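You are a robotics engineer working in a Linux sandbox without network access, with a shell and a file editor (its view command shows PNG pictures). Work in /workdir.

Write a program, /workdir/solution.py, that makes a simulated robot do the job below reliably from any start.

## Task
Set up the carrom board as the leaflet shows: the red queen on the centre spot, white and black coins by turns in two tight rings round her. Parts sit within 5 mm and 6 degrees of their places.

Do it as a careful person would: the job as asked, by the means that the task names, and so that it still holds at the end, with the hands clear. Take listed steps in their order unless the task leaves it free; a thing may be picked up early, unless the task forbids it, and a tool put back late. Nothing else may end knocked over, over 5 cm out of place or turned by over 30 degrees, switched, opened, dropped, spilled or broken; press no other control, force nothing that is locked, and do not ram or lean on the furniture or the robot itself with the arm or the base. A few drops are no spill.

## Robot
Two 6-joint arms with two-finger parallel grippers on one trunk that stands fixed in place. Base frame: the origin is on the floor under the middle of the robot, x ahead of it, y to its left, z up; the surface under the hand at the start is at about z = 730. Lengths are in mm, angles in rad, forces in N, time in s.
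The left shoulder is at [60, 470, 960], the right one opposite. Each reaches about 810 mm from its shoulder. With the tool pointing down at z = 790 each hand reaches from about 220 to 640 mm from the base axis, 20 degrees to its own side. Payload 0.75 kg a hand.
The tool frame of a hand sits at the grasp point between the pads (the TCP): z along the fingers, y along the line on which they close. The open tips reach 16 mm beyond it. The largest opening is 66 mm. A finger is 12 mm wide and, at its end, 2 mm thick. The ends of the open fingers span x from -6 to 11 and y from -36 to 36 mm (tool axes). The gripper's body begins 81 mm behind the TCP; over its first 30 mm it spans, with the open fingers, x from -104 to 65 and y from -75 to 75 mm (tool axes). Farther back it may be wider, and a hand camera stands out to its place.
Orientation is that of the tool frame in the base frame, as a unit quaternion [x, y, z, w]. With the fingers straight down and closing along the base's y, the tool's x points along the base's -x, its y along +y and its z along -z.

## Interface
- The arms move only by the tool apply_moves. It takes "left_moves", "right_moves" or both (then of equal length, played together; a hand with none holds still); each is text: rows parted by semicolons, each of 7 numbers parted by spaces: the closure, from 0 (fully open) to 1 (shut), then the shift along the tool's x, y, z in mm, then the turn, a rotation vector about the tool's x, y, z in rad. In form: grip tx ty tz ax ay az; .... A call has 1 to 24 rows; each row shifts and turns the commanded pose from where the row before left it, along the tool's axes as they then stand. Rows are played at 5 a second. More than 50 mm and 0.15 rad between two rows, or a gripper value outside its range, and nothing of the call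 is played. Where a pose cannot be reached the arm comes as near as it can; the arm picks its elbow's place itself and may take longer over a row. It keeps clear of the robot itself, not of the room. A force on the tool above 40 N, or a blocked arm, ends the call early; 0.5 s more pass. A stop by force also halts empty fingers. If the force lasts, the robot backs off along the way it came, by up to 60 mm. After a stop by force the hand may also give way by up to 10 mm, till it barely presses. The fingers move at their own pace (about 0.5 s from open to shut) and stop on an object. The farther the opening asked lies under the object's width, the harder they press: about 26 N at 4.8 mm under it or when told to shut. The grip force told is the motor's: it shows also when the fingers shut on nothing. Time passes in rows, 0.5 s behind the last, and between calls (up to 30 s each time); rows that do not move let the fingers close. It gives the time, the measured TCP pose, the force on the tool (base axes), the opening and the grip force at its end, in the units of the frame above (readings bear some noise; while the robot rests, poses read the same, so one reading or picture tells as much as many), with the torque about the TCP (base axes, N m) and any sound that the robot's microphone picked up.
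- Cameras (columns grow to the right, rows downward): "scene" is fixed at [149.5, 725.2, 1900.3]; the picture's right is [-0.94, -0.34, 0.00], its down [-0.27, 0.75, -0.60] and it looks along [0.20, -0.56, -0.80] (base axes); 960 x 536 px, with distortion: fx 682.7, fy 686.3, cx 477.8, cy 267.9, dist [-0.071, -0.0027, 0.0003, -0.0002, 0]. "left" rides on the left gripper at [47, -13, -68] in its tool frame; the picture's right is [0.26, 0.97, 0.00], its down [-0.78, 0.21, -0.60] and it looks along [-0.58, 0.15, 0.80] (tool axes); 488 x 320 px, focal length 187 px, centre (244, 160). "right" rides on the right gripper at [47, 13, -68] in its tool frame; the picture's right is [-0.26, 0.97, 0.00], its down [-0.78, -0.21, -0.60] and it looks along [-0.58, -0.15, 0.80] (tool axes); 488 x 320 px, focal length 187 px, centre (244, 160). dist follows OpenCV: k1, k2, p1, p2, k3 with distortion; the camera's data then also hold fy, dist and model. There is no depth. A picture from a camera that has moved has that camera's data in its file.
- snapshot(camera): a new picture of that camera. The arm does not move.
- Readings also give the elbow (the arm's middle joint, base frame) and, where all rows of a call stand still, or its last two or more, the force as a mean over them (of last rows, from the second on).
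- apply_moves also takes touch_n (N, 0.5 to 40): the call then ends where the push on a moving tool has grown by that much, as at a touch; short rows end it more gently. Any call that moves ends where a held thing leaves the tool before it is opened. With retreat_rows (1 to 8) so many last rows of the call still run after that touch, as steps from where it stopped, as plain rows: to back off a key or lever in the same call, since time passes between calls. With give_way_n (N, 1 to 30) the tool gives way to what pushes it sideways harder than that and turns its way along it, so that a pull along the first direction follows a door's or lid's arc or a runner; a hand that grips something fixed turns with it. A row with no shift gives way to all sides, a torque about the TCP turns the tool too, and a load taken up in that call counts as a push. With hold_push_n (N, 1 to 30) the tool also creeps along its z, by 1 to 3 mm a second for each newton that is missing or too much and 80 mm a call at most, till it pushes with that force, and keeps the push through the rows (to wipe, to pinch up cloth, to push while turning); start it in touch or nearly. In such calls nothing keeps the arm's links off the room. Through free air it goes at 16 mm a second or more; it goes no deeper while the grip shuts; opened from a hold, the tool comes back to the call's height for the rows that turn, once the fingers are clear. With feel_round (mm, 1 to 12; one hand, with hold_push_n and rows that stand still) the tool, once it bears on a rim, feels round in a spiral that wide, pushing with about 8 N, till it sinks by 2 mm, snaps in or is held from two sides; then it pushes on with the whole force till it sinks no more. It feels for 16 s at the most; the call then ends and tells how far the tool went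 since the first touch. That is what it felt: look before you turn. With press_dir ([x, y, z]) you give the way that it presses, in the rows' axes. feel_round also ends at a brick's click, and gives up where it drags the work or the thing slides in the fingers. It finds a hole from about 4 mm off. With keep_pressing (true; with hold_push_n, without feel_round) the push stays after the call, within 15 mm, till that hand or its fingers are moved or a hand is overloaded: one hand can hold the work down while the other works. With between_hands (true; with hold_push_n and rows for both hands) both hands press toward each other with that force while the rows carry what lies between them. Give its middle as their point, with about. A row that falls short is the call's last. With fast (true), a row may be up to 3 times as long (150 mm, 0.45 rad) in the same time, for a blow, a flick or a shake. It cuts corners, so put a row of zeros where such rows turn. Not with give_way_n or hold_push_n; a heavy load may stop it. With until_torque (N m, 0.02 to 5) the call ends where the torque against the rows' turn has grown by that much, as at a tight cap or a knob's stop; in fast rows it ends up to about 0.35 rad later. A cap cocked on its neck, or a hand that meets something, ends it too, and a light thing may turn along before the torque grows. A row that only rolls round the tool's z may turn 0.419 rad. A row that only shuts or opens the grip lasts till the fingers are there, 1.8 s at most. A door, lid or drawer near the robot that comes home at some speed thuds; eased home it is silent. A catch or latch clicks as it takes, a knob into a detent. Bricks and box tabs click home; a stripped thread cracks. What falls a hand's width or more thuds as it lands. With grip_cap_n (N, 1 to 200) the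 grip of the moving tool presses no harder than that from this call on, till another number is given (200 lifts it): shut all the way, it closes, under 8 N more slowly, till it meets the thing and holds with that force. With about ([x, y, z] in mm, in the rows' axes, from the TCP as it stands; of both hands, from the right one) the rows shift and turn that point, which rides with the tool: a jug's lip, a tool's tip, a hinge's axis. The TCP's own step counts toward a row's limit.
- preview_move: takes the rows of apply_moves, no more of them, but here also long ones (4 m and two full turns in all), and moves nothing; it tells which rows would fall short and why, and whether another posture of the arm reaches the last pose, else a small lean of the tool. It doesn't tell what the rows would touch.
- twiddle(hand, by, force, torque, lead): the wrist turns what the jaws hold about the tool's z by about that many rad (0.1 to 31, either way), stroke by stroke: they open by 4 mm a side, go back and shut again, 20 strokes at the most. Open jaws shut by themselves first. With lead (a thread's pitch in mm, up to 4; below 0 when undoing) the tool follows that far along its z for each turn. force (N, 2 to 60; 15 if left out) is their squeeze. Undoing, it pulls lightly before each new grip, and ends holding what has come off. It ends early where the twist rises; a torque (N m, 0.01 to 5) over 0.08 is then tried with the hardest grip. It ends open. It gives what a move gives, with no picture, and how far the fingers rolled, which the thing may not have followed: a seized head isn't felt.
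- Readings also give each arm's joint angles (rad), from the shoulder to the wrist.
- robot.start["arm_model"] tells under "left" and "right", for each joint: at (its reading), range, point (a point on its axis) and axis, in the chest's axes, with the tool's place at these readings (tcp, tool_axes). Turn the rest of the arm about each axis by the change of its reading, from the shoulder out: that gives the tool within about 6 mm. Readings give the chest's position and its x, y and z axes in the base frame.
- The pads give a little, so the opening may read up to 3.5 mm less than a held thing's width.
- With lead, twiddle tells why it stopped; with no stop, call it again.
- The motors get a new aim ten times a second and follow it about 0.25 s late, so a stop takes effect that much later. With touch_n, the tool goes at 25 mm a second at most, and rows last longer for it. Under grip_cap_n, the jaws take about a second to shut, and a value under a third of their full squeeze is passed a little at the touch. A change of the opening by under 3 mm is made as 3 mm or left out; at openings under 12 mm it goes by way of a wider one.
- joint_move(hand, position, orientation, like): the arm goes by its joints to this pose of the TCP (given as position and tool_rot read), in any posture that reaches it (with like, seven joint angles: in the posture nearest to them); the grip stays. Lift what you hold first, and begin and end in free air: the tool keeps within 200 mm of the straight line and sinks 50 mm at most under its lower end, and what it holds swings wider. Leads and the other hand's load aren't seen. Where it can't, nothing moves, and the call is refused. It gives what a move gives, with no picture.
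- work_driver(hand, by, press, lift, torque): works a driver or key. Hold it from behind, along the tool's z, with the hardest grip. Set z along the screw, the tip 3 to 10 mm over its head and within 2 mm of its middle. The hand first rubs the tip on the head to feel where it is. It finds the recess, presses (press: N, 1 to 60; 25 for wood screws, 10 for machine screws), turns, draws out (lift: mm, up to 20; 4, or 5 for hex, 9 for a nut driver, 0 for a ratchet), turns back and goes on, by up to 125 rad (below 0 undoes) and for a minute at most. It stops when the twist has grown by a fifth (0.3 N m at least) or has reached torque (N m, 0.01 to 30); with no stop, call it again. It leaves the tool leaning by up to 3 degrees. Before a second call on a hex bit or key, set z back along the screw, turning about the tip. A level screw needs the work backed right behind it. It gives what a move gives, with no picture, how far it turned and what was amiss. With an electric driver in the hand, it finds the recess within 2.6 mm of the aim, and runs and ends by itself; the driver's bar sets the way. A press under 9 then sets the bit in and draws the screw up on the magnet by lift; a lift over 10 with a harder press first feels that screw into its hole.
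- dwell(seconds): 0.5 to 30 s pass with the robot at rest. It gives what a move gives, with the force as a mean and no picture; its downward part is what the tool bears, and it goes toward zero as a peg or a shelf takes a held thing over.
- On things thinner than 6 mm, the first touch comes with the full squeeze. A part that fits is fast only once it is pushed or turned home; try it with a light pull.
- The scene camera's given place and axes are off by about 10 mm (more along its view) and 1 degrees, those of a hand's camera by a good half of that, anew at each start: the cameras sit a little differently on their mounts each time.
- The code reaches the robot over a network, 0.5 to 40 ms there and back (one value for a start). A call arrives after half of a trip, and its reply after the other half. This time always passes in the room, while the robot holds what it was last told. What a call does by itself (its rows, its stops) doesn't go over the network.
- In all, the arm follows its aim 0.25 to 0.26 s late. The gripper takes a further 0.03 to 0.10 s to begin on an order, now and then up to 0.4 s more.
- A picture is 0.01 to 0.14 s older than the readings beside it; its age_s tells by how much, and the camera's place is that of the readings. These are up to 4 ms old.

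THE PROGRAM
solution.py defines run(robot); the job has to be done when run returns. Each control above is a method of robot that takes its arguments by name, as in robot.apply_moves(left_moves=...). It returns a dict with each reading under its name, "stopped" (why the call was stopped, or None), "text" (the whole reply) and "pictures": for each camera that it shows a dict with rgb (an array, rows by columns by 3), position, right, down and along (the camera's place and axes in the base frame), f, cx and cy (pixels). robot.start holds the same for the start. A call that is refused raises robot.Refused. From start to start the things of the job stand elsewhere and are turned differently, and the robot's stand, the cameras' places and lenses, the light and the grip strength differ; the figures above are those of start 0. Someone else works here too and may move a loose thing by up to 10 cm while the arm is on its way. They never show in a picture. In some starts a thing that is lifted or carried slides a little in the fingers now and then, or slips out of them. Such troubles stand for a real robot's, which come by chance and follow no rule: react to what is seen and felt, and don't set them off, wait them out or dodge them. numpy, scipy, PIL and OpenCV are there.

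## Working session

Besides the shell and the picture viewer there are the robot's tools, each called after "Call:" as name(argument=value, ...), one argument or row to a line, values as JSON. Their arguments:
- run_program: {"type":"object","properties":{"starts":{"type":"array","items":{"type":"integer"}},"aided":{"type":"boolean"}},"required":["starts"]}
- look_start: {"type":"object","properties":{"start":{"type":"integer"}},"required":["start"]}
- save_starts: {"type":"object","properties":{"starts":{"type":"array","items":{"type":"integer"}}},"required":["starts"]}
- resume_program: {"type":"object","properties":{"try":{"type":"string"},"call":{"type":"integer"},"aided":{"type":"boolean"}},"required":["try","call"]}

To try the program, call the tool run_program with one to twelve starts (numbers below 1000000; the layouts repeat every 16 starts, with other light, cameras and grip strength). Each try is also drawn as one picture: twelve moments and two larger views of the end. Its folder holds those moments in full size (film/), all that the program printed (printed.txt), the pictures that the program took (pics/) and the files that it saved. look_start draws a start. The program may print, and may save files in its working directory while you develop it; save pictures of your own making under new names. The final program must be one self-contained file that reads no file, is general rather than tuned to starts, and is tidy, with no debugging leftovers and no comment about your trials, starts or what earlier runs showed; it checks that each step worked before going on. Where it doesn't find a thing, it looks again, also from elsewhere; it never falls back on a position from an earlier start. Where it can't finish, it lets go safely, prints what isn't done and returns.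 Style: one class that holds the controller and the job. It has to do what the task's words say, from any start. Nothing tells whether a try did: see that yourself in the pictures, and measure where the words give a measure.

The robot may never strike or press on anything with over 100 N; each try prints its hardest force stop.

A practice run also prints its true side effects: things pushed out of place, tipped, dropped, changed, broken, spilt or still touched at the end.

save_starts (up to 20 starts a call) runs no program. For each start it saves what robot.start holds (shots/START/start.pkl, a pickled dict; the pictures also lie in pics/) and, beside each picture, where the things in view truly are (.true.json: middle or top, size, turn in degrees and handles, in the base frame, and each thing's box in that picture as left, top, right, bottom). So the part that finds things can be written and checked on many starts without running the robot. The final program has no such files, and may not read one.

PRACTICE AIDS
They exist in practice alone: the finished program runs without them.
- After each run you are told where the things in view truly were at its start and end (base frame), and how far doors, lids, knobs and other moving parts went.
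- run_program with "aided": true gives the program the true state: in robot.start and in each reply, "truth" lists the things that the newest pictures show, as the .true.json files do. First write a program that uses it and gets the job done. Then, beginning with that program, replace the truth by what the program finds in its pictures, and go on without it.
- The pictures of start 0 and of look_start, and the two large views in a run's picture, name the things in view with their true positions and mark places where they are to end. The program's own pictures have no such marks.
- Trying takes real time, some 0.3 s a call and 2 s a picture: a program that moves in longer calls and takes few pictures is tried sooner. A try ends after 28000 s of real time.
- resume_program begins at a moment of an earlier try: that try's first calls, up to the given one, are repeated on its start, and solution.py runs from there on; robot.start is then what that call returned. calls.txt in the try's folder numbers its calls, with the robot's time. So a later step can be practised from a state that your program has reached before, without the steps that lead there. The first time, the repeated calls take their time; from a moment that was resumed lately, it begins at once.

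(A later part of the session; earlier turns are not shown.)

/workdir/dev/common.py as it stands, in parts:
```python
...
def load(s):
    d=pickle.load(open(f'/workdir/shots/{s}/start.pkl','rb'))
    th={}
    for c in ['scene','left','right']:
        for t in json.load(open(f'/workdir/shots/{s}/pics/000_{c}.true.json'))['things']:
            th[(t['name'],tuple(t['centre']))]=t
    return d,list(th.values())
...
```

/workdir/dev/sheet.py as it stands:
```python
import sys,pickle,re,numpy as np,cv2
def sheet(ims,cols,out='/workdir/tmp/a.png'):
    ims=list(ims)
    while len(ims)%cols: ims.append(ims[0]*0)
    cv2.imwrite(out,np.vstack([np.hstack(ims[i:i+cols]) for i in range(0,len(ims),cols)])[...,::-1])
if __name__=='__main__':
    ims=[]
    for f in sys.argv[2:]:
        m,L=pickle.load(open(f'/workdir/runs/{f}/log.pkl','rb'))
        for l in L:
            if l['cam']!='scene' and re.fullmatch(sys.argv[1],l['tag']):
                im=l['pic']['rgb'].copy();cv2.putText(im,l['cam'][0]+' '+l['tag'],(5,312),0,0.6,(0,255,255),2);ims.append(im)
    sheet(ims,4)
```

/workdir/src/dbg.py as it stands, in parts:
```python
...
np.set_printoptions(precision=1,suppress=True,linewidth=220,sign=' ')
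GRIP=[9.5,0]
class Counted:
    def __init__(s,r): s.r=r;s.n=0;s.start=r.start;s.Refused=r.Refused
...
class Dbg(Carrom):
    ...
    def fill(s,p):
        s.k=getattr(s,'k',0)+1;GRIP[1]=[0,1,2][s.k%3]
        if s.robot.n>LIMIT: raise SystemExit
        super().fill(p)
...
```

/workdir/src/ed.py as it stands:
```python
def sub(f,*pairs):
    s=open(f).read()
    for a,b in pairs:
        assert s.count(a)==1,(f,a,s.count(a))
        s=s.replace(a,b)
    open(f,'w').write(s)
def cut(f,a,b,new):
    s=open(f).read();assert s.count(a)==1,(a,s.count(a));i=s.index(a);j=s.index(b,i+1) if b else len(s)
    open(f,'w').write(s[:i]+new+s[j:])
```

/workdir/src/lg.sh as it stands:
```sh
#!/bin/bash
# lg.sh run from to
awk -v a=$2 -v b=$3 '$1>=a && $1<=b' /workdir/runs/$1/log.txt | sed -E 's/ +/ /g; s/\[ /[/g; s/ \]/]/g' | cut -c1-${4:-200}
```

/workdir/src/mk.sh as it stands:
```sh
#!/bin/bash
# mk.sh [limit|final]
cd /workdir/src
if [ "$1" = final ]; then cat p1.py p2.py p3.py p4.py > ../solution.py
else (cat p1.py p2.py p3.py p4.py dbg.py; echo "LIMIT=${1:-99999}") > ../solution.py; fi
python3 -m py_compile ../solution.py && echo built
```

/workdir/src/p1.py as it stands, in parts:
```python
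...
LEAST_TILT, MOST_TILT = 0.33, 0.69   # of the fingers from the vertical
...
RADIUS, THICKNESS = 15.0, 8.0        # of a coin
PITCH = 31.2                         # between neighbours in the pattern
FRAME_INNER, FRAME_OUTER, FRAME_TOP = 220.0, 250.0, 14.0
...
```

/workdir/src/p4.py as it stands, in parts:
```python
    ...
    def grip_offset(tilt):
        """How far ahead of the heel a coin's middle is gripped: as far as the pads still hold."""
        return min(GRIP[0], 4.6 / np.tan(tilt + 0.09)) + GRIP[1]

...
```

View /workdir/runs/009_start1/film.png

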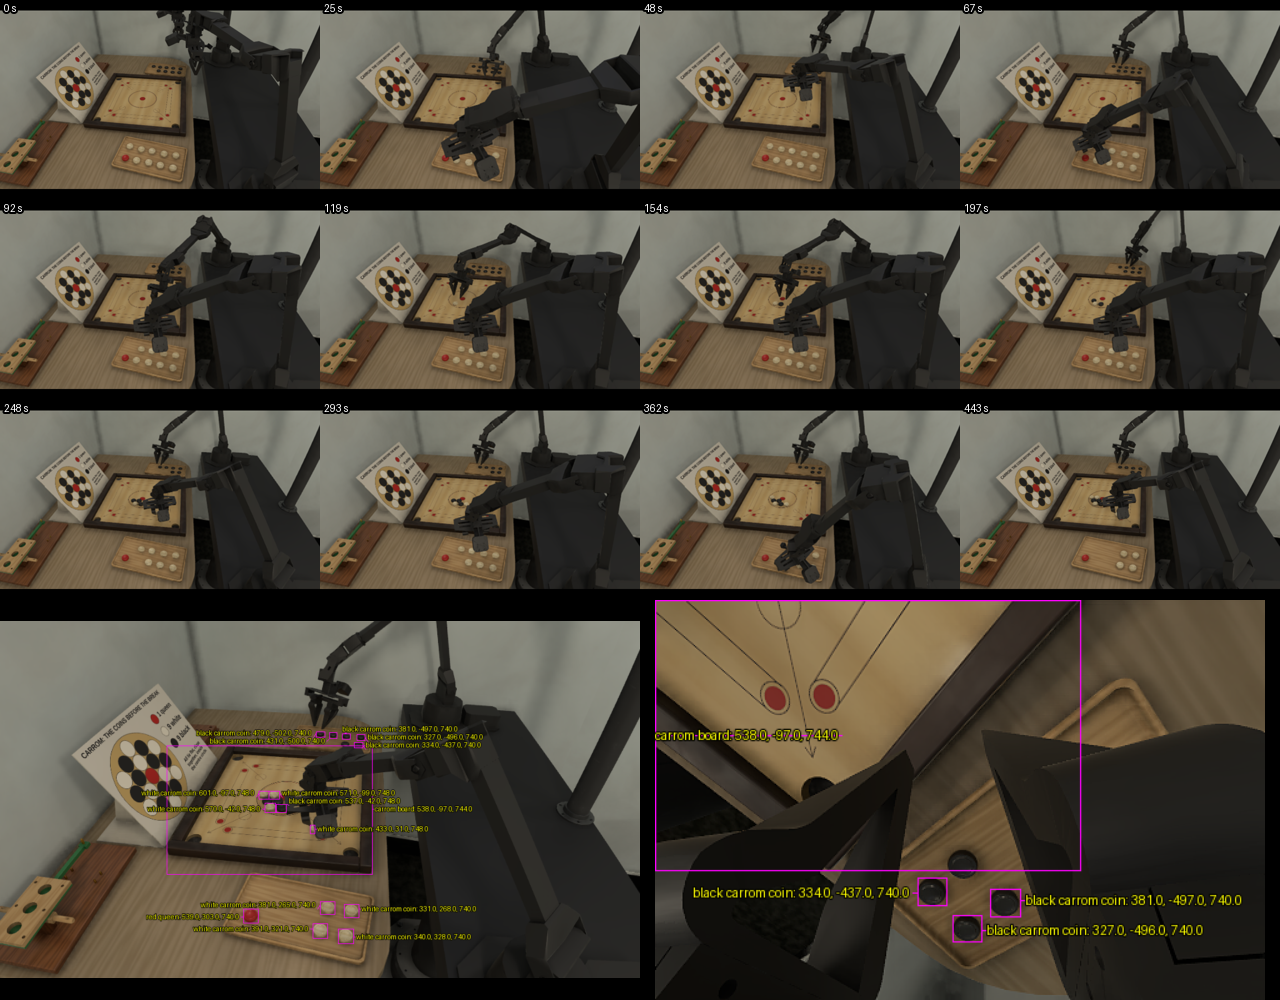

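```bash
cd /workdir; ls shots/1 shots/1/pics; python3 - <<'E'
import json,glob
for f in glob.glob('/workdir/shots/1/pics/*scene*.true.json')+glob.glob('/workdir/shots/1/*scene*.true.json'):
    d=json.load(open(f)); print(f, type(d)); print(json.dumps(d)[:900])
E
ls dev tmp | head -60
```

```text
shots/1:
pics
start.pkl

shots/1/pics:
000_left.json
000_left.png
000_left.true.json
000_right.json
000_right.png
000_right.true.json
000_scene.json
000_scene.png
000_scene.true.json
/workdir/shots/1/pics/000_scene.true.json <class 'dict'>
{"time_s": 0.0, "things": [{"name": "carrom board", "centre": [538.0, -97.0, 744.0], "size": [500.0, 500.0, 28.0], "yaw": -90.0, "tilt": 0, "foot_top_z": [730.0, 758.0], "box": [250, 187, 559, 380]}, {"name": "red queen", "centre": [538.0, 304.0, 740.0], "size": [30.0, 30.0, 8.0], "yaw": -8.0, "tilt": 0, "foot_top_z": [736.0, 744.0], "box": [366, 433, 387, 453]}, {"name": "white carrom coin", "centre": [330.0, 268.0, 740.0], "size": [30.0, 30.0, 8.0], "yaw": -8.0, "tilt": 0, "foot_top_z": [736.0, 744.0], "box": [516, 425, 538, 445]}, {"name": "white carrom coin", "centre": [381.0, 265.0, 740.0], "size": [30.0, 30.0, 8.0], "yaw": -8.0, "tilt": 0, "foot_top_z": [736.0, 744.0], "box": [481, 421, 502, 441]}, {"name": "white carrom coin", "centre": [433.0, 257.0, 740.0], "size": [30.0, 30.0, 8.0], "yaw": -8.0, "tilt": 0, "foot_top_z": [736.0, 744.0], "box": [445, 413, 466, 432]}, {"name": "wh
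dev:
base.py
common.py
e2.py
e3.py
e4.py
loc.py
sheet.py
t1.py
t10.py
t11.py
t2.py
t3.py
t4.py
t5.py
t6.py
t7.py
t8.py
t9.py

tmp:
a.png
b.png
rows.pkl
scenes0.png
scenes1.png
scenes2.png
scenes3.png
touch.pkl
```

```bash
cd /workdir; python3 - <<'E'
import cv2,numpy as np,pickle,glob
ims=[]
for s in (0,9,6):
    st=pickle.load(open(f'shots/{s}/start.pkl','rb'))
    im=st['pictures']['scene']['rgb']
    ims.append(cv2.resize(im[30:300,130:400],None,fx=2,fy=2,interpolation=cv2.INTER_CUBIC))
cv2.imwrite('tmp/a.png',np.hstack(ims)[...,::-1])
E
```

```text
(no output)
```

View /workdir/tmp/a.png

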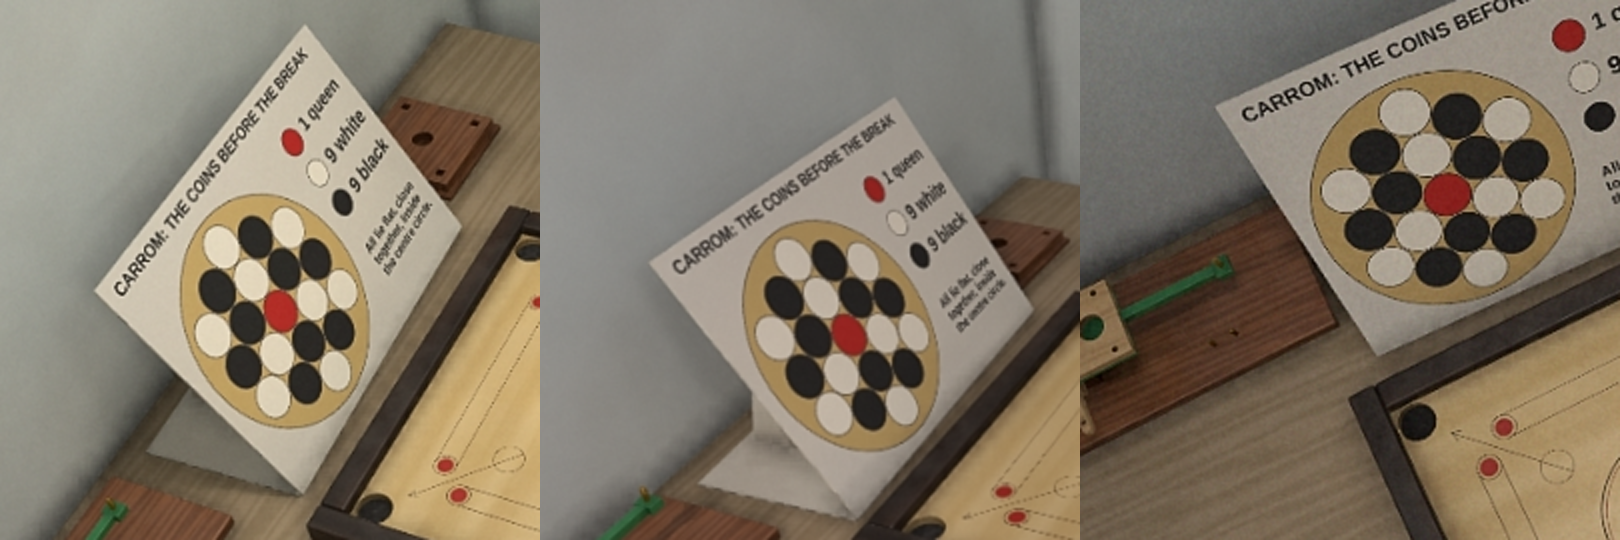

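```bash
cd /workdir; python3 - <<'E'
import cv2,numpy as np,pickle
st=pickle.load(open('shots/6/start.pkl','rb'))
P=st['pictures']['scene'];im=P['rgb']
print({k:v for k,v in P.items() if k!='rgb'})
K=np.array([[P['f'],0,P['cx']],[0,P.get('fy',P['f']),P['cy']],[0,0,1]])
und=cv2.undistort(cv2.resize(im,None,fx=4,fy=4,interpolation=cv2.INTER_CUBIC),K*[[4],[4],[1]]+[[0,0,1.5],[0,0,1.5],[0,0,0]],np.array(P['dist']))
# black coin centres (crop coords in last picture)
blk=np.array([(1457,115),(1375,150),(1477,157),(1525,158),(1397,191),(1368,229),(1467,231),(1513,232),(1439,266)],float)
blk=((blk-(1080,0))/2+(130,30))
u=cv2.undistortPoints(blk[:,None],K,np.array(P['dist']),P=K)[:,0]*4
a=lambda r,d:(r*np.sin(np.radians(d)),-r*np.cos(np.radians(d)))
s3=3**.5
M=np.array([a(s3,30),a(s3,-30),a(1,60),a(s3,90),a(1,-60),a(s3,-90),a(1,180),a(s3,150),a(s3,-150)])*100+400
M[[6,7,8,5,4]]=np.array([a(1,180),a(s3,150),a(s3,-150),a(s3,-90),a(1,-60)])*100+400
H,_=cv2.findHomography(u,M)
for it in range(3):
    r=cv2.warpPerspective(und,H,(800,800))
    g=r[...,0].astype(float)
    n,l,s,c=cv2.connectedComponentsWithStats(cv2.morphologyEx(np.uint8(g<85),cv2.MORPH_OPEN,cv2.getStructuringElement(2,(41,41))))
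    C=np.array([c[np.linalg.norm(c-m,axis=1).argmin()] for m in M])
    H=cv2.findHomography(C,M)[0]@H
print(np.round(C-M,1))
r=cv2.warpPerspective(und,H,(800,800))
ang=np.linspace(0,2*np.pi,360,endpoint=False)
rad=np.arange(240,300,.5)
pr=np.median(cv2.remap(r[...,0],np.float32(400+rad[None]*np.cos(ang)[:,None]),np.float32(400+rad[None]*np.sin(ang)[:,None]),1),0)
print('circle',rad[pr.argmin()])
for m in M[[0,1,3,5,7,8]]:
    d=np.arctan2(m[1]-400,m[0]-400)+np.linspace(-.6,.6,40);rr=np.arange(35,62,.5)
    p=cv2.remap(r[...,0],np.float32(m[0]+rr[None]*np.cos(d)[:,None]),np.float32(m[1]+rr[None]*np.sin(d)[:,None]),1).mean(0)
    print(np.interp((p[:6].mean()+p[-6:].mean())/2,p,rr),end=' ')
cv2.imwrite('tmp/a.png',r[...,::-1])
E
```

```text
{'position': array([ 362.4,  -74.9, 1885.5]), 'right': array([-0.4538, -0.8911,  0.    ]), 'down': array([-0.873 ,  0.4446, -0.2005]), 'along': array([ 0.1786, -0.091 , -0.9797]), 'f': 599.6, 'cx': 477.8, 'cy': 267.9, 'fy': 602.8, 'dist': array([-0.071 , -0.0027,  0.0003, -0.0002,  0.    ]), 'model': 'radial', 'age_s': 0.055}
[[ -0.1  -0.2]
 [-28.9  83.2]
 [ 43.5  25. ]
 [-43.1 -25. ]
 [-28.9 -16.8]
 [ 57.7 -66.8]
 [-43.2  25.1]
 [  0.2  -0.1]
 [ 43.4 -24.9]]
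circle 266.5
49.217637540453076 49.300438596491226 49.162107950401165 48.74236425339367 48.843630268199234 48.713932291666666 
```

```bash
cd /workdir; python3 - <<'E'
import cv2,numpy as np,pickle
st=pickle.load(open('shots/6/start.pkl','rb'))
P=st['pictures']['scene'];im=P['rgb']
K=np.array([[P['f'],0,P['cx']],[0,P.get('fy',P['f']),P['cy']],[0,0,1]])
und=cv2.undistort(cv2.resize(im,None,fx=4,fy=4,interpolation=cv2.INTER_CUBIC),K*[[4],[4],[1]]+[[0,0,1.5],[0,0,1.5],[0,0,0]],np.array(P['dist']))
blk=np.array([(1457,115),(1375,150),(1477,157),(1525,158),(1397,191),(1368,229),(1467,231),(1513,232),(1439,266)],float)
blk=((blk-(1080,0))/2+(130,30))
u=cv2.undistortPoints(blk[:,None],K,np.array(P['dist']),P=K)[:,0]*4
a=lambda r,d:(r*np.sin(np.radians(d)),-r*np.cos(np.radians(d)))
s3=3**.5
M=np.array([a(s3,30),a(s3,-30),a(1,60),a(s3,90),a(1,-60),a(s3,-90),a(1,180),a(s3,150),a(s3,-150)])*100+400
H,_=cv2.findHomography(u,M)
for it in range(4):
    r=cv2.warpPerspective(und,H,(800,800));g=np.float32(r[...,0]);C=[];R=[]
    for m in M:
        d=np.linspace(0,2*np.pi,120,endpoint=False);rr=np.arange(35,62,.5)
        p=cv2.remap(g,np.float32(m[0]+rr[None]*np.cos(d)[:,None]),np.float32(m[1]+rr[None]*np.sin(d)[:,None]),1)
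        ok=p[:,-8:].min(1)>120
        e=np.array([np.interp((q[:6].mean()+q[-6:].mean())/2,np.maximum.accumulate(q),rr) for q in p])
        x=np.linalg.lstsq(np.c_[np.cos(d),np.sin(d),d*0+1][ok],e[ok],rcond=None)[0];C.append(m+x[:2]);R.append(x[2])
    H=cv2.findHomography(np.array(C),M)[0]@H
print(np.round(np.array(C)-M,1).ravel(),np.round(R,1))
ang=np.linspace(0,2*np.pi,360,endpoint=False)
rad=np.arange(250,290,.5)
pr=np.median(cv2.remap(g,np.float32(400+rad[None]*np.cos(ang)[:,None]),np.float32(400+rad[None]*np.sin(ang)[:,None]),1),0)
print('circle',rad[pr.argmin()])
E
```

```text
[-0.   0.4  0.2  0.   0.4 -0.8 -0.1  0.1 -0.7 -0.1  0.1  0.1  0.2  0.6
 -0.2 -0.   0.1 -0.3] [50.3 50.2 50.6 50.2 50.2 50.4 50.2 50.4 50.5]
circle 267.5
```

```bash
cd /workdir; cat runs/009_start1/printed.txt; tail -3 runs/009_start1/calls.txt | cut -c1-200; ls runs/009_start1/film; cd src; python3 - <<'E'
from ed import *
sub('p4.py',("        return min(GRIP[0], 4.6 / np.tan(tilt + 0.09)) + GRIP[1]","        return np.interp(tilt, (LEAST_TILT, MOST_TILT), (11.0, 8.0))"))
sub('p1.py',("PITCH = 31.2 ","PITCH = 31.0 "))
sub('dbg.py',("GRIP=[9.5,0]\n",""),("        s.k=getattr(s,'k',0)+1;GRIP[1]=[0,1,2][s.k%3]\n",""))
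E
./mk.sh 1500
```

```text
calls 426 real 264 err w2.4 b1.4 b2.1 b1.1 w0.7 w0.9 -- w1.9 -- -- -- -- -- -- -- -- -- -- --
424 441.0 s snapshot
425 443.4 s apply_moves
426 443.4 s snapshot
00_0s.png
01_25s.png
02_48s.png
03_67s.png
04_92s.png
05_119s.png
06_154s.png
07_197s.png
08_248s.png
09_293s.png
10_362s.png
11_443s.png
built
```

Call:
run_program(
  starts=[1,2,3,6],
)

```text
start 1: the program ran to its end; ended at 1049 s after 990 calls; force stops 0; side effects: none; picture: runs/010_start1/film.png
truly, at the start (base frame, mm): carrom board middle [538.0, -97.0, 744.0], turned -90.0 degrees; red queen middle [538.0, 304.0, 740.0], turned -8.0 degrees; white carrom coin middle [330.0, 268.0, 740.0], turned -8.0 degrees; white carrom coin middle [381.0, 265.0, 740.0], turned -8.0 degrees; white carrom coin middle [433.0, 257.0, 740.0], turned -8.0 degrees; white carrom coin middle [480.0, 253.0, 740.0], turned -8.0 degrees; white carrom coin middle [533.0, 243.0, 740.0], turned -8.0 degrees; white carrom coin middle [339.0, 328.0, 740.0], turned -8.0 degrees; white carrom coin middle [391.0, 322.0, 740.0], turned -8.0 degrees; white carrom coin middle [438.0, 314.0, 740.0], turned -8.0 degrees; white carrom coin middle [490.0, 310.0, 740.0], turned -8.0 degrees; black carrom coin middle [326.0, -494.0, 740.0], turned -5.0 degrees; black carrom coin middle [380.0, -496.0, 740.0], turned -5.0 degrees; black carrom coin middle [430.0, -499.0, 740.0], turned -5.0 degrees; black carrom coin middle [478.0, -501.0, 740.0], turned -5.0 degrees; black carrom coin middle [528.0, -507.0, 740.0], turned -5.0 degrees
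truly, at the end (base frame, mm): carrom board middle [538.0, -97.0, 744.0], turned -90.0 degrees; red queen middle [539.0, -97.0, 748.0], turned -39.0 degrees; white carrom coin middle [523.0, -123.0, 748.0], turned -3.0 degrees; white carrom coin middle [475.0, -94.0, 748.0], turned -18.0 degrees; white carrom coin middle [523.0, -69.0, 748.0], turned -22.0 degrees; white carrom coin middle [602.0, -97.0, 748.0], turned -47.0 degrees; white carrom coin middle [568.0, -43.0, 748.0], turned -38.0 degrees; white carrom coin middle [569.0, -151.0, 748.0], turned -7.0 degrees; white carrom coin middle [571.0, -97.0, 748.0], turned -8.0 degrees; white carrom coin middle [506.0, -151.0, 748.0], turned -29.0 degrees; white carrom coin middle [506.0, -42.0, 748.0], turned -44.0 degrees; black carrom coin middle [492.0, -123.0, 748.0], turned -3.0 degrees; black carrom coin middle [538.0, -151.0, 748.0], turned 5.0 degrees; black carrom coin middle [492.0, -69.0, 748.0], turned 14.0 degrees; black carrom coin middle [585.0, -124.0, 748.0], turned 18.0 degrees; black carrom coin middle [586.0, -70.0, 748.0], turned 24.0 degrees
the left arm stopped: stopped in row 10 (left hand): the held thing left the tool; the commanded pose is now the measured one
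the left arm stopped: stopped in row 3 (left hand): the held thing left the tool; the commanded pose is now the measured one
a white coin is no longer where it was seen
a white coin is no longer where it was seen
a white coin is no longer where it was seen
calls 990 real 676 err w2.0 b1.3 b4.2 b1.2 w2.8 w1.5 w2.2 w1.8 r2.2 b0.6 b1.5 b1.8 b0.6 w1.8 w4.7 w0.8 b1.2 b0.6 w1.2

start 2: the program ran to its end; ended at 1108 s after 1082 calls; force stops 1, the hardest at 40 N; side effects: none; picture: runs/010_start2/film.png
truly, at the start (base frame, mm): carrom board middle [538.0, -147.0, 744.0], turned -90.0 degrees; red queen middle [546.0, 232.0, 740.0], turned -2.0 degrees; white carrom coin middle [344.0, 175.0, 740.0], turned -2.0 degrees; white carrom coin middle [394.0, 178.0, 740.0], turned -2.0 degrees; white carrom coin middle [447.0, 175.0, 740.0], turned -2.0 degrees; white carrom coin middle [494.0, 175.0, 740.0], turned -2.0 degrees; white carrom coin middle [547.0, 171.0, 740.0], turned -2.0 degrees; white carrom coin middle [346.0, 237.0, 740.0], turned -2.0 degrees; white carrom coin middle [398.0, 235.0, 740.0], turned -2.0 degrees; white carrom coin middle [446.0, 232.0, 740.0], turned -2.0 degrees; white carrom coin middle [498.0, 233.0, 740.0], turned -2.0 degrees; black carrom coin middle [328.0, -538.0, 740.0], turned 1.0 degrees; black carrom coin middle [383.0, -535.0, 740.0], turned 1.0 degrees; black carrom coin middle [433.0, -534.0, 740.0], turned 1.0 degrees; black carrom coin middle [481.0, -531.0, 740.0], turned 1.0 degrees; black carrom coin middle [530.0, -532.0, 740.0], turned 1.0 degrees
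truly, at the end (base frame, mm): carrom board middle [538.0, -147.0, 744.0], turned -90.0 degrees; red queen middle [538.0, -146.0, 748.0], turned -39.0 degrees; white carrom coin middle [335.0, 175.0, 740.0], turned -4.0 degrees; white carrom coin middle [475.0, -146.0, 748.0], turned 21.0 degrees; white carrom coin middle [522.0, -119.0, 748.0], turned 33.0 degrees; white carrom coin middle [568.0, -86.0, 748.0], turned -44.0 degrees; white carrom coin middle [569.0, -199.0, 748.0], turned 1.0 degrees; white carrom coin middle [523.0, -174.0, 748.0], turned 24.0 degrees; white carrom coin middle [569.0, -147.0, 748.0], turned 26.0 degrees; white carrom coin middle [600.0, -146.0, 748.0], turned -29.0 degrees; black carrom coin middle [491.0, -174.0, 748.0], turned 5.0 degrees; black carrom coin middle [492.0, -121.0, 748.0], turned 26.0 degrees; black carrom coin middle [553.0, -120.0, 748.0], turned 24.0 degrees; black carrom coin middle [584.0, -118.0, 754.0], turned 9.0 degrees; black carrom coin middle [596.0, -101.0, 748.0], turned 128.0 degrees; black carrom coin middle [506.0, -147.0, 748.0], turned 8.0 degrees
the right arm stopped: stopped in row 3 (right hand): the held thing left the tool; the commanded pose is now the measured one
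the right arm stopped: stopped in row 1 (right hand): the force on the tool passed its limit at 40 N (the readings are from after the stop); the commanded pose is now the measured one
calls 1082 real 731 err w8.5 b4.6 b1.2 b0.5 w1.7 w1.8 w2.7 w1.3 r2.1 b1.8 b1.0 b1.1 b0.9 w0.5 w1.4 w1.7 b0.3 -- --

start 3: the program ran to its end; ended at 1008 s after 951 calls; force stops 0; side effects: none; picture: runs/010_start3/film.png
truly, at the start (base frame, mm): carrom board middle [538.0, -97.0, 744.0], turned -90.0 degrees; red queen middle [550.0, 295.0, 740.0], turned -3.0 degrees; white carrom coin middle [345.0, 243.0, 740.0], turned -3.0 degrees; white carrom coin middle [396.0, 244.0, 740.0], turned -3.0 degrees; white carrom coin middle [448.0, 240.0, 740.0], turned -3.0 degrees; white carrom coin middle [496.0, 240.0, 740.0], turned -3.0 degrees; white carrom coin middle [549.0, 234.0, 740.0], turned -3.0 degrees; white carrom coin middle [350.0, 304.0, 740.0], turned -3.0 degrees; white carrom coin middle [401.0, 301.0, 740.0], turned -3.0 degrees; white carrom coin middle [450.0, 298.0, 740.0], turned -3.0 degrees; white carrom coin middle [501.0, 298.0, 740.0], turned -3.0 degrees; black carrom coin middle [327.0, -482.0, 740.0], turned -1.0 degrees; black carrom coin middle [381.0, -481.0, 740.0], turned -1.0 degrees; black carrom coin middle [431.0, -481.0, 740.0], turned -1.0 degrees; black carrom coin middle [331.0, -424.0, 740.0], turned -1.0 degrees; black carrom coin middle [379.0, -420.0, 740.0], turned -1.0 degrees
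truly, at the end (base frame, mm): carrom board middle [538.0, -97.0, 744.0], turned -90.0 degrees; red queen middle [538.0, -97.0, 748.0], turned -40.0 degrees; white carrom coin middle [507.0, -150.0, 748.0], turned 0.0 degrees; white carrom coin middle [572.0, -149.0, 748.0], turned -9.0 degrees; white carrom coin middle [570.0, -96.0, 748.0], turned -21.0 degrees; white carrom coin middle [600.0, -97.0, 748.0], turned -45.0 degrees; white carrom coin middle [570.0, -43.0, 748.0], turned -36.0 degrees; white carrom coin middle [475.0, -97.0, 748.0], turned -7.0 degrees; white carrom coin middle [522.0, -122.0, 748.0], turned -1.0 degrees; white carrom coin middle [524.0, -69.0, 748.0], turned -43.0 degrees; white carrom coin middle [508.0, -42.0, 748.0], turned -43.0 degrees; black carrom coin middle [492.0, -123.0, 748.0], turned -2.0 degrees; black carrom coin middle [553.0, -123.0, 748.0], turned 7.0 degrees; black carrom coin middle [555.0, -70.0, 748.0], turned 15.0 degrees; black carrom coin middle [586.0, -123.0, 748.0], turned 18.0 degrees; black carrom coin middle [587.0, -69.0, 748.0], turned 24.0 degrees
a white coin is no longer where it was seen
calls 951 real 659 err w1.5 b1.0 b1.7 b2.1 w2.3 w1.0 w2.5 w1.7 r0.8 b1.6 b2.1 b1.0 b1.7 w3.1 w2.1 w3.5 b1.1 b2.0 w1.2

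start 6: the program ran to its end; ended at 1154 s after 1142 calls; force stops 0; side effects: none; picture: runs/010_start6/film.png
truly, at the start (base frame, mm): carrom board middle [590.0, -82.0, 744.0], turned -90.0 degrees; red queen middle [609.0, 306.0, 740.0], turned 0.0 degrees; white carrom coin middle [408.0, 244.0, 740.0], turned 0.0 degrees; white carrom coin middle [458.0, 248.0, 740.0], turned 0.0 degrees; white carrom coin middle [511.0, 246.0, 740.0], turned 0.0 degrees; white carrom coin middle [558.0, 249.0, 740.0], turned 0.0 degrees; white carrom coin middle [612.0, 246.0, 740.0], turned 0.0 degrees; white carrom coin middle [409.0, 305.0, 740.0], turned 0.0 degrees; white carrom coin middle [461.0, 305.0, 740.0], turned 0.0 degrees; white carrom coin middle [509.0, 304.0, 740.0], turned 0.0 degrees; white carrom coin middle [561.0, 307.0, 740.0], turned 0.0 degrees; black carrom coin middle [399.0, -514.0, 740.0], turned 8.0 degrees; black carrom coin middle [453.0, -504.0, 740.0], turned 8.0 degrees; black carrom coin middle [502.0, -496.0, 740.0], turned 8.0 degrees; black carrom coin middle [549.0, -487.0, 740.0], turned 8.0 degrees; black carrom coin middle [598.0, -482.0, 740.0], turned 8.0 degrees
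truly, at the end (base frame, mm): carrom board middle [590.0, -82.0, 744.0], turned -90.0 degrees; red queen middle [612.0, 301.0, 740.0], turned -1.0 degrees; white carrom coin middle [653.0, 17.0, 759.0], turned 126.0 degrees; white carrom coin middle [616.0, -28.0, 759.0], turned -58.0 degrees; white carrom coin middle [698.0, 38.0, 748.0], turned 164.0 degrees; white carrom coin middle [697.0, -116.0, 748.0], turned -75.0 degrees; white carrom coin middle [670.0, 27.0, 748.0], turned -46.0 degrees; white carrom coin middle [679.0, -67.0, 748.0], turned -17.0 degrees; white carrom coin middle [686.0, 41.0, 757.0], turned -45.0 degrees; white carrom coin middle [631.0, -19.0, 753.0], turned -22.0 degrees; white carrom coin middle [639.0, 5.0, 748.0], turned -7.0 degrees; black carrom coin middle [399.0, -513.0, 740.0], turned 8.0 degrees; black carrom coin middle [656.0, -42.0, 748.0], turned 60.0 degrees; black carrom coin middle [669.0, -12.0, 754.0], turned 73.0 degrees; black carrom coin middle [510.0, -224.0, 759.0], turned 3.0 degrees; black carrom coin middle [684.0, -25.0, 748.0], turned 43.0 degrees
the right arm stopped: stopped in row 15 (right hand): the held thing left the tool; the commanded pose is now the measured one
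the right arm stopped: stopped in row 6 (right hand): the held thing left the tool; the commanded pose is now the measured one
a white coin is no longer where it was seen
a black coin was lost from sight
a white coin is no longer where it was seen
the fingers missed a white coin
a white coin is no longer where it was seen
the fingers missed a black coin
the fingers missed a black coin
the fingers missed a black coin
the fingers missed a black coin
the fingers missed a black coin
the fingers missed a black coin
the fingers missed a black coin
the fingers missed a black coin
a white coin is no longer where it was seen
the fingers missed a white coin
calls 1142 real 819 err -- -- b1.1 b6.5 -- -- -- -- -- -- -- -- -- -- -- -- -- -- --
```

```bash
cd /workdir; for s in 1 2 6; do echo == $s; grep -nE "STOP" runs/010_start$s/log.txt | cut -c1-90; done; n=$(grep STOP runs/010_start2/log.txt | head -1 | cut -d' ' -f1); src/lg.sh 010_start2 $((n-6)) $((n+10)) 170
```

```text
== 1
450:336 STOP the left arm stopped: stopped in row 10 (left hand): the held thing left the 
1262:901 STOP the left arm stopped: stopped in row 3 (left hand): the held thing left the 
== 2
179:147 STOP the right arm stopped: stopped in row 3 (right hand): the held thing left the
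867:624 STOP the right arm stopped: stopped in row 1 (right hand): the force on the tool p
== 6
203:165 STOP the right arm stopped: stopped in row 15 (right hand): the held thing left th
446:337 STOP the right arm stopped: stopped in row 6 (right hand): the held thing left the
141 look 0 heel [-16.5 -391.5 -9.6] [25. 18.9] corr [0. 0. 0.]
141 coin [-7.4 -385.3 -10.2] rel [10.9 1.8 -0.6] sup 1.00
142 drive r 1 goal [-17.3 -389.9 -11.2] err [0.9 -1.5 1.6] dq [3 3 1 0 0 0] eq [-3 -3 -1 1 0 -2] lag [14 10 6 -3 2 8]
143 opening r 24.8 28.8 19.6
144 look 0 heel [-16.2 -390.3 -9.5] [24.9 19.] corr [0. 0. 0.]
144 held [-6.6 -385.9 -9.6] rel [10.6 0. -0.1] sup 0.75
145 drive r 8 goal [-25.3 -394.5 20.5] err [0.5 -0. -0.6] dq [-13 -102 69 0 0 0] eq [-1 4 -6 -2 7 0] lag [-1 -44 6 -3 -5 4]
145 LAY right [46.5 26.8 0.]
147 STOP the right arm stopped: stopped in row 3 (right hand): the held thing left the tool; the commanded pose is now the measured one [0.5 1. 0.9 0.2 1. 2.5]
148 opening l 44.0 44.2 0.1
151 opening r 44.0 43.8 0.1
151 PICK right black [-59.7 -383.5 -13.3] [33.5 18.9] t 154.9 90
152 drive r 21 goal [-77.2 -395.1 16.7] err [2.1 -1.5 1.6] dq [-818 -474 1181 466 -735 -830] eq [-3 -1 -5 3 0 -4] lag [5 -2 5 3 -6 1]
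153 look 0 heel [-75.2 -396.6 18.3] [32.3 20.8] corr [0. 0. 0.]
153 seen b-56.1,-383.8,-9(1.0) b-57.0,-324.0,-12(1.0) b-108.5,-325.8,-12(0.9) b-106.2,-387.1,-12(0.7)
154 drive r 3 goal [-70.3 -393.1 1.9] err [2.1 -0.3 0.9] dq [12 60 -37 0 0 0] eq [1 -1 -1 7 -7 -4] lag [3 -2 -14 -8 6 8]
155 look 0 heel [-68.1 -393.4 2.8] [32.9 20.2] corr [0. 0. 0.]
155 coin [-56.5 -383.2 -9.6] rel [15.3 2.2 -12.5] sup 1.00
156 drive r 2 goal [-67.7 -390.7 -8.6] err [-0.6 0.4 0.3] dq [7 37 -18 0 0 0] eq [1 -2 1 -8 2 7] lag [1 -1 -15 0 4 1]
157 look 0 heel [-68.3 -390.3 -8.3] [33.4 19.3] corr [0. 0. 0.]
157 coin [-56.8 -383.5 -10.2] rel [13.4 -0.7 -1.9] sup 1.00
```

View /workdir/runs/010_start6/film.png

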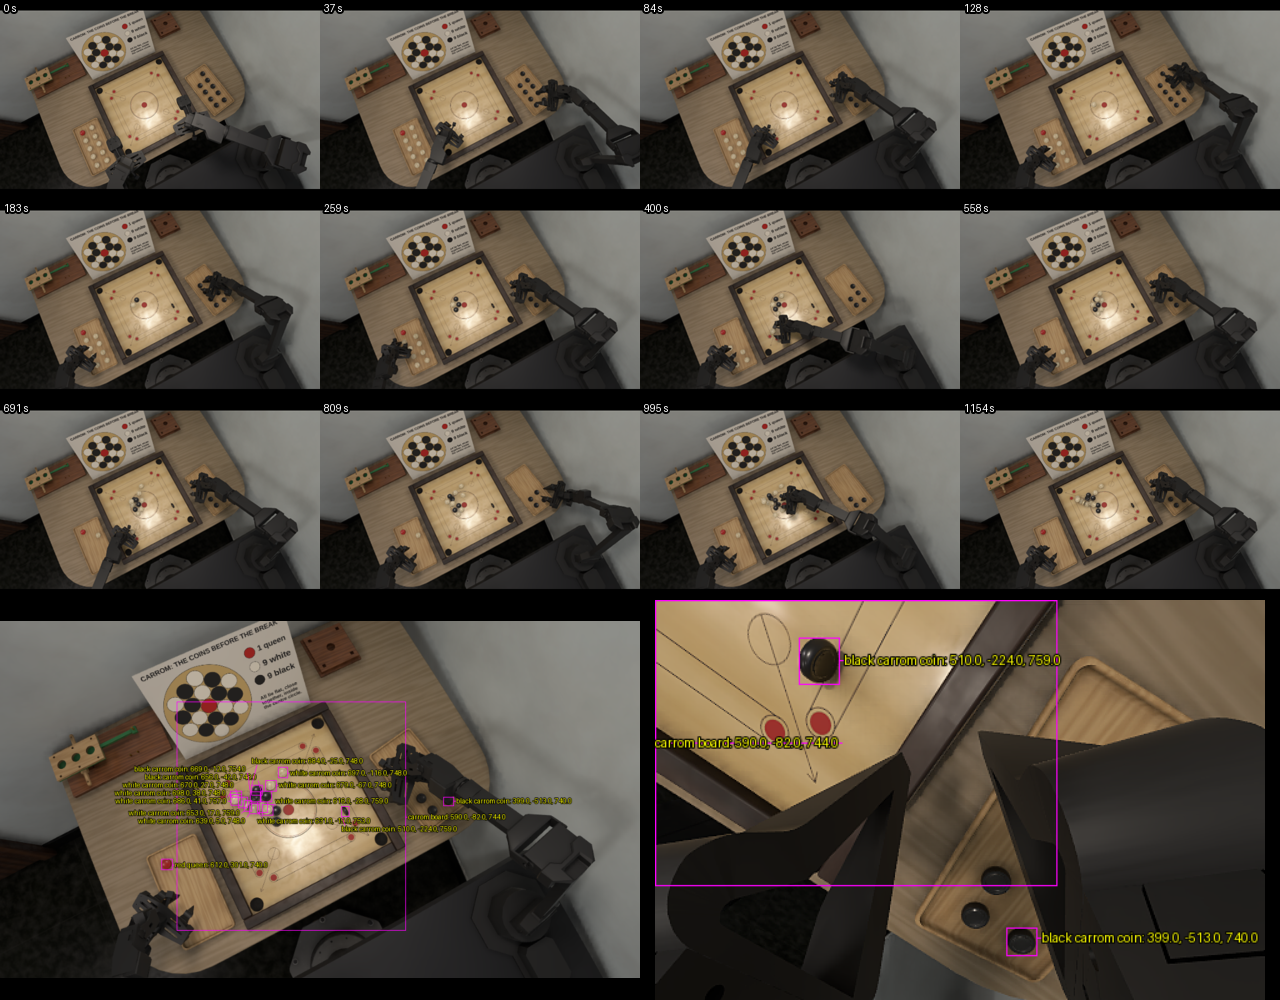

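```bash
cd /workdir; grep -E "PICK|LAY|STOP|seen" runs/010_start6/log.txt | sed -E 's/ +/ /g' | awk '$1>60 && $1<520' | cut -c1-190
```

```text
61 seen w21.1,327.0,-11(0.9) w-32.5,390.2,-12(0.8) w-34.3,330.5,-12(0.6)
79 LAY left [-105. 125. 0.]
92 seen w-106.3,127.9,-0(0.8)
93 PICK right white [-106.3 127.9 -0.1] [ 69.9 37.8] t 92.2 52
95 seen w-105.9,127.9,-0(0.9)
104 LAY right [ 31. 53.7 0. ]
120 seen w29.6,53.4,-0(0.8)
120 PICK right black [ 13.3 -401.4 -10.7] [ 26.7 36.7] t 121.1 70
124 seen b-41.4,-404.1,-15(1.0) b9.3,-400.0,-10(0.9)
133 LAY right [ 46.5 26.8 0. ]
151 seen w28.3,58.5,-0(0.9) b45.8,26.1,-0(0.7)
151 PICK right black [ -41.4 -404.1 -14.6] [ 30.8 28.1] t 154.3 94
155 seen b-88.8,-414.9,-13(1.0) b-40.6,-406.1,-8(0.9) b-48.9,-346.1,-13(0.9)
164 LAY right [ 0. 53.7 0. ]
165 STOP the right arm stopped: stopped in row 15 (right hand): the held thing left the tool; the commanded pose is now the measured one [ 0.5 0.5 1.8 0.6 0.4 2. ]
169 PICK right black [ -48.9 -346.1 -13.4] [ 42.3 28.1] t 177.6 107
171 seen b-98.8,-356.8,-14(1.0) b-48.4,-349.3,-7(0.9) b-87.5,-416.2,-11(0.5)
182 LAY right [ 0. 53.7 0. ]
205 seen b-4.1,55.1,-0(0.9) w30.9,59.0,-0(0.8) b45.7,26.2,-0(0.8)
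205 PICK right black [ -98.8 -356.8 -13.5] [ 46.1 26.9] t 211.2 130
209 seen b-97.7,-358.7,-8(0.8) b-150.8,-364.1,-13(0.7) b-138.1,-425.2,-13(0.7)
218 LAY right [ 15.5 26.8 0. ]
236 seen b15.7,27.5,-0(1.0) b52.3,28.2,-0(0.8) w30.8,59.2,-0(0.7) b-4.1,54.9,-0(0.7)
237 PICK left white [-32.5 390.2 -11.9] [-36.9 18.9] t 249.1 153
239 seen w-80.1,322.9,-12(1.0) w-31.9,323.6,-13(1.0) w-28.5,384.1,-11(1.0) r19.9,384.1,-7(0.6) w-80.5,383.4,-10(0.4)
248 LAY left [-105. 125. 0.]
263 seen w-105.6,123.9,-0(0.6)
264 PICK right white [-105.6 123.9 -0.1] [ 69.7 20.1] t 277.0 172
267 seen w-105.8,124.6,-0(0.8)
276 LAY right [-31. 53.7 0. ]
294 seen b15.8,27.4,-0(0.9) b-0.1,56.3,-0(0.8) w-30.7,54.3,-0(0.7)
295 PICK left white [-31.9 323.6 -12.7] [-38.9 18.9] t 312.0 196
298 seen r19.8,384.8,-11(1.0) w-32.3,325.8,-10(0.9) w-80.7,325.2,-10(0.7) w-82.9,384.2,-12(0.7)
309 LAY left [-105. 125. 0.]
320 seen w-107.1,127.2,-0(0.7)
321 PICK right white [-107.1 127.2 -0.1] [ 69.9 37.2] t 337.9 214
324 seen w-106.8,127.1,-0(0.7)
335 LAY right [ 62. 0. 0.]
337 STOP the right arm stopped: stopped in row 6 (right hand): the held thing left the tool; the commanded pose is now the measured one [ 0.5 1.1 0.7 0.5 0.9 2.2]
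342 PICK left white [-80.7 325.2 -10.2] [-50.3 18.9] t 366.5 228
344 seen w-128.0,386.1,-11(0.9) w-77.2,325.1,-11(0.9) w-128.9,327.9,-8(0.4)
355 LAY left [-105. 125. 0.]
368 seen w-107.0,125.6,-0(0.6)
369 PICK right white [-107. 125.6 -0.1] [ 69.8 37.2] t 392.6 247
371 seen w-106.5,125.4,-0(0.9)
382 LAY right [ 62. 0. 0.]
407 seen w56.2,-6.8,-0(0.8) w30.2,59.1,-0(0.8) b51.0,29.6,-0(0.6) b15.6,27.0,0(0.3)
408 PICK left white [-82.9 384.2 -11.8] [-34.9 18.9] t 432.3 277
411 seen w-76.6,382.9,-10(1.0) w-129.4,325.2,-12(0.9) w-125.8,384.9,-9(0.7)
420 LAY left [-105. 125. 0.]
431 seen w-107.1,127.5,-0(0.7)
432 PICK right white [-107.1 127.5 -0.1] [ 69.9 20.6] t 457.8 295
435 seen w-107.0,127.1,-0(0.8)
444 LAY right [-15.5 26.8 0. ]
466 seen b15.4,27.6,0(0.9) w-17.0,27.0,-0(0.9) w-30.6,54.4,-0(0.8) b-0.2,57.0,-0(0.7)
467 PICK left white [-125.8 384.9 -9.5] [-64.3 18.9] t 494.1 321
470 seen w-123.1,385.9,-10(1.0) w-178.4,323.0,-13(0.9) w-126.8,326.5,-13(0.9)
481 LAY left [-105. 125. 0.]
494 seen w-106.0,124.9,-0(0.5)
495 PICK right white [-106. 124.9 -0.1] [ 69.7 26.9] t 522.3 340
498 seen w-105.6,125.4,-0(0.8)
509 LAY right [ 31. 0. 0.]
```

```bash
cd /workdir; python3 src/pic.py 010_start6 m 102-103 106 113-117 132 163 181 184 333-334 380-386; src/lg.sh 010_start6 96 120 150 | grep -E "coin|held|open"
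```

```text
97 coin [-105.9 128.2 -0.1] rel [14. -0.6 -10.2] sup 0.75
99 coin [-106.1 128.2 -0.1] rel [11.3 0.3 -0.] sup 0.63
101 coin [-105.9 128.2 -0.1] rel [8.3 1.1 0.4] sup 0.65
102 opening r 24.8 28.8 19.9
103 held [-105.2 127.9 -0.7] rel [8. -0. -0.1] sup 0.62
107 held [23.2 39.1 21.7] rel [8.2 0. -0.8] sup 0.55
109 held [27.2 47.7 7.1] rel [8.5 0. -0.6] sup 0.55
111 held [29.8 50.6 -0.1] rel [8.4 0. -0.6] sup 0.65
113 held [30.2 52.1 -0.3] rel [8.3 0. -0.7] sup 0.67
115 held [30.6 53.4 -0.6] rel [8.3 0. -0.8] sup 0.68
116 opening r 28.0 29.2 5.8
117 opening r 31.2 31.3 0.1
```

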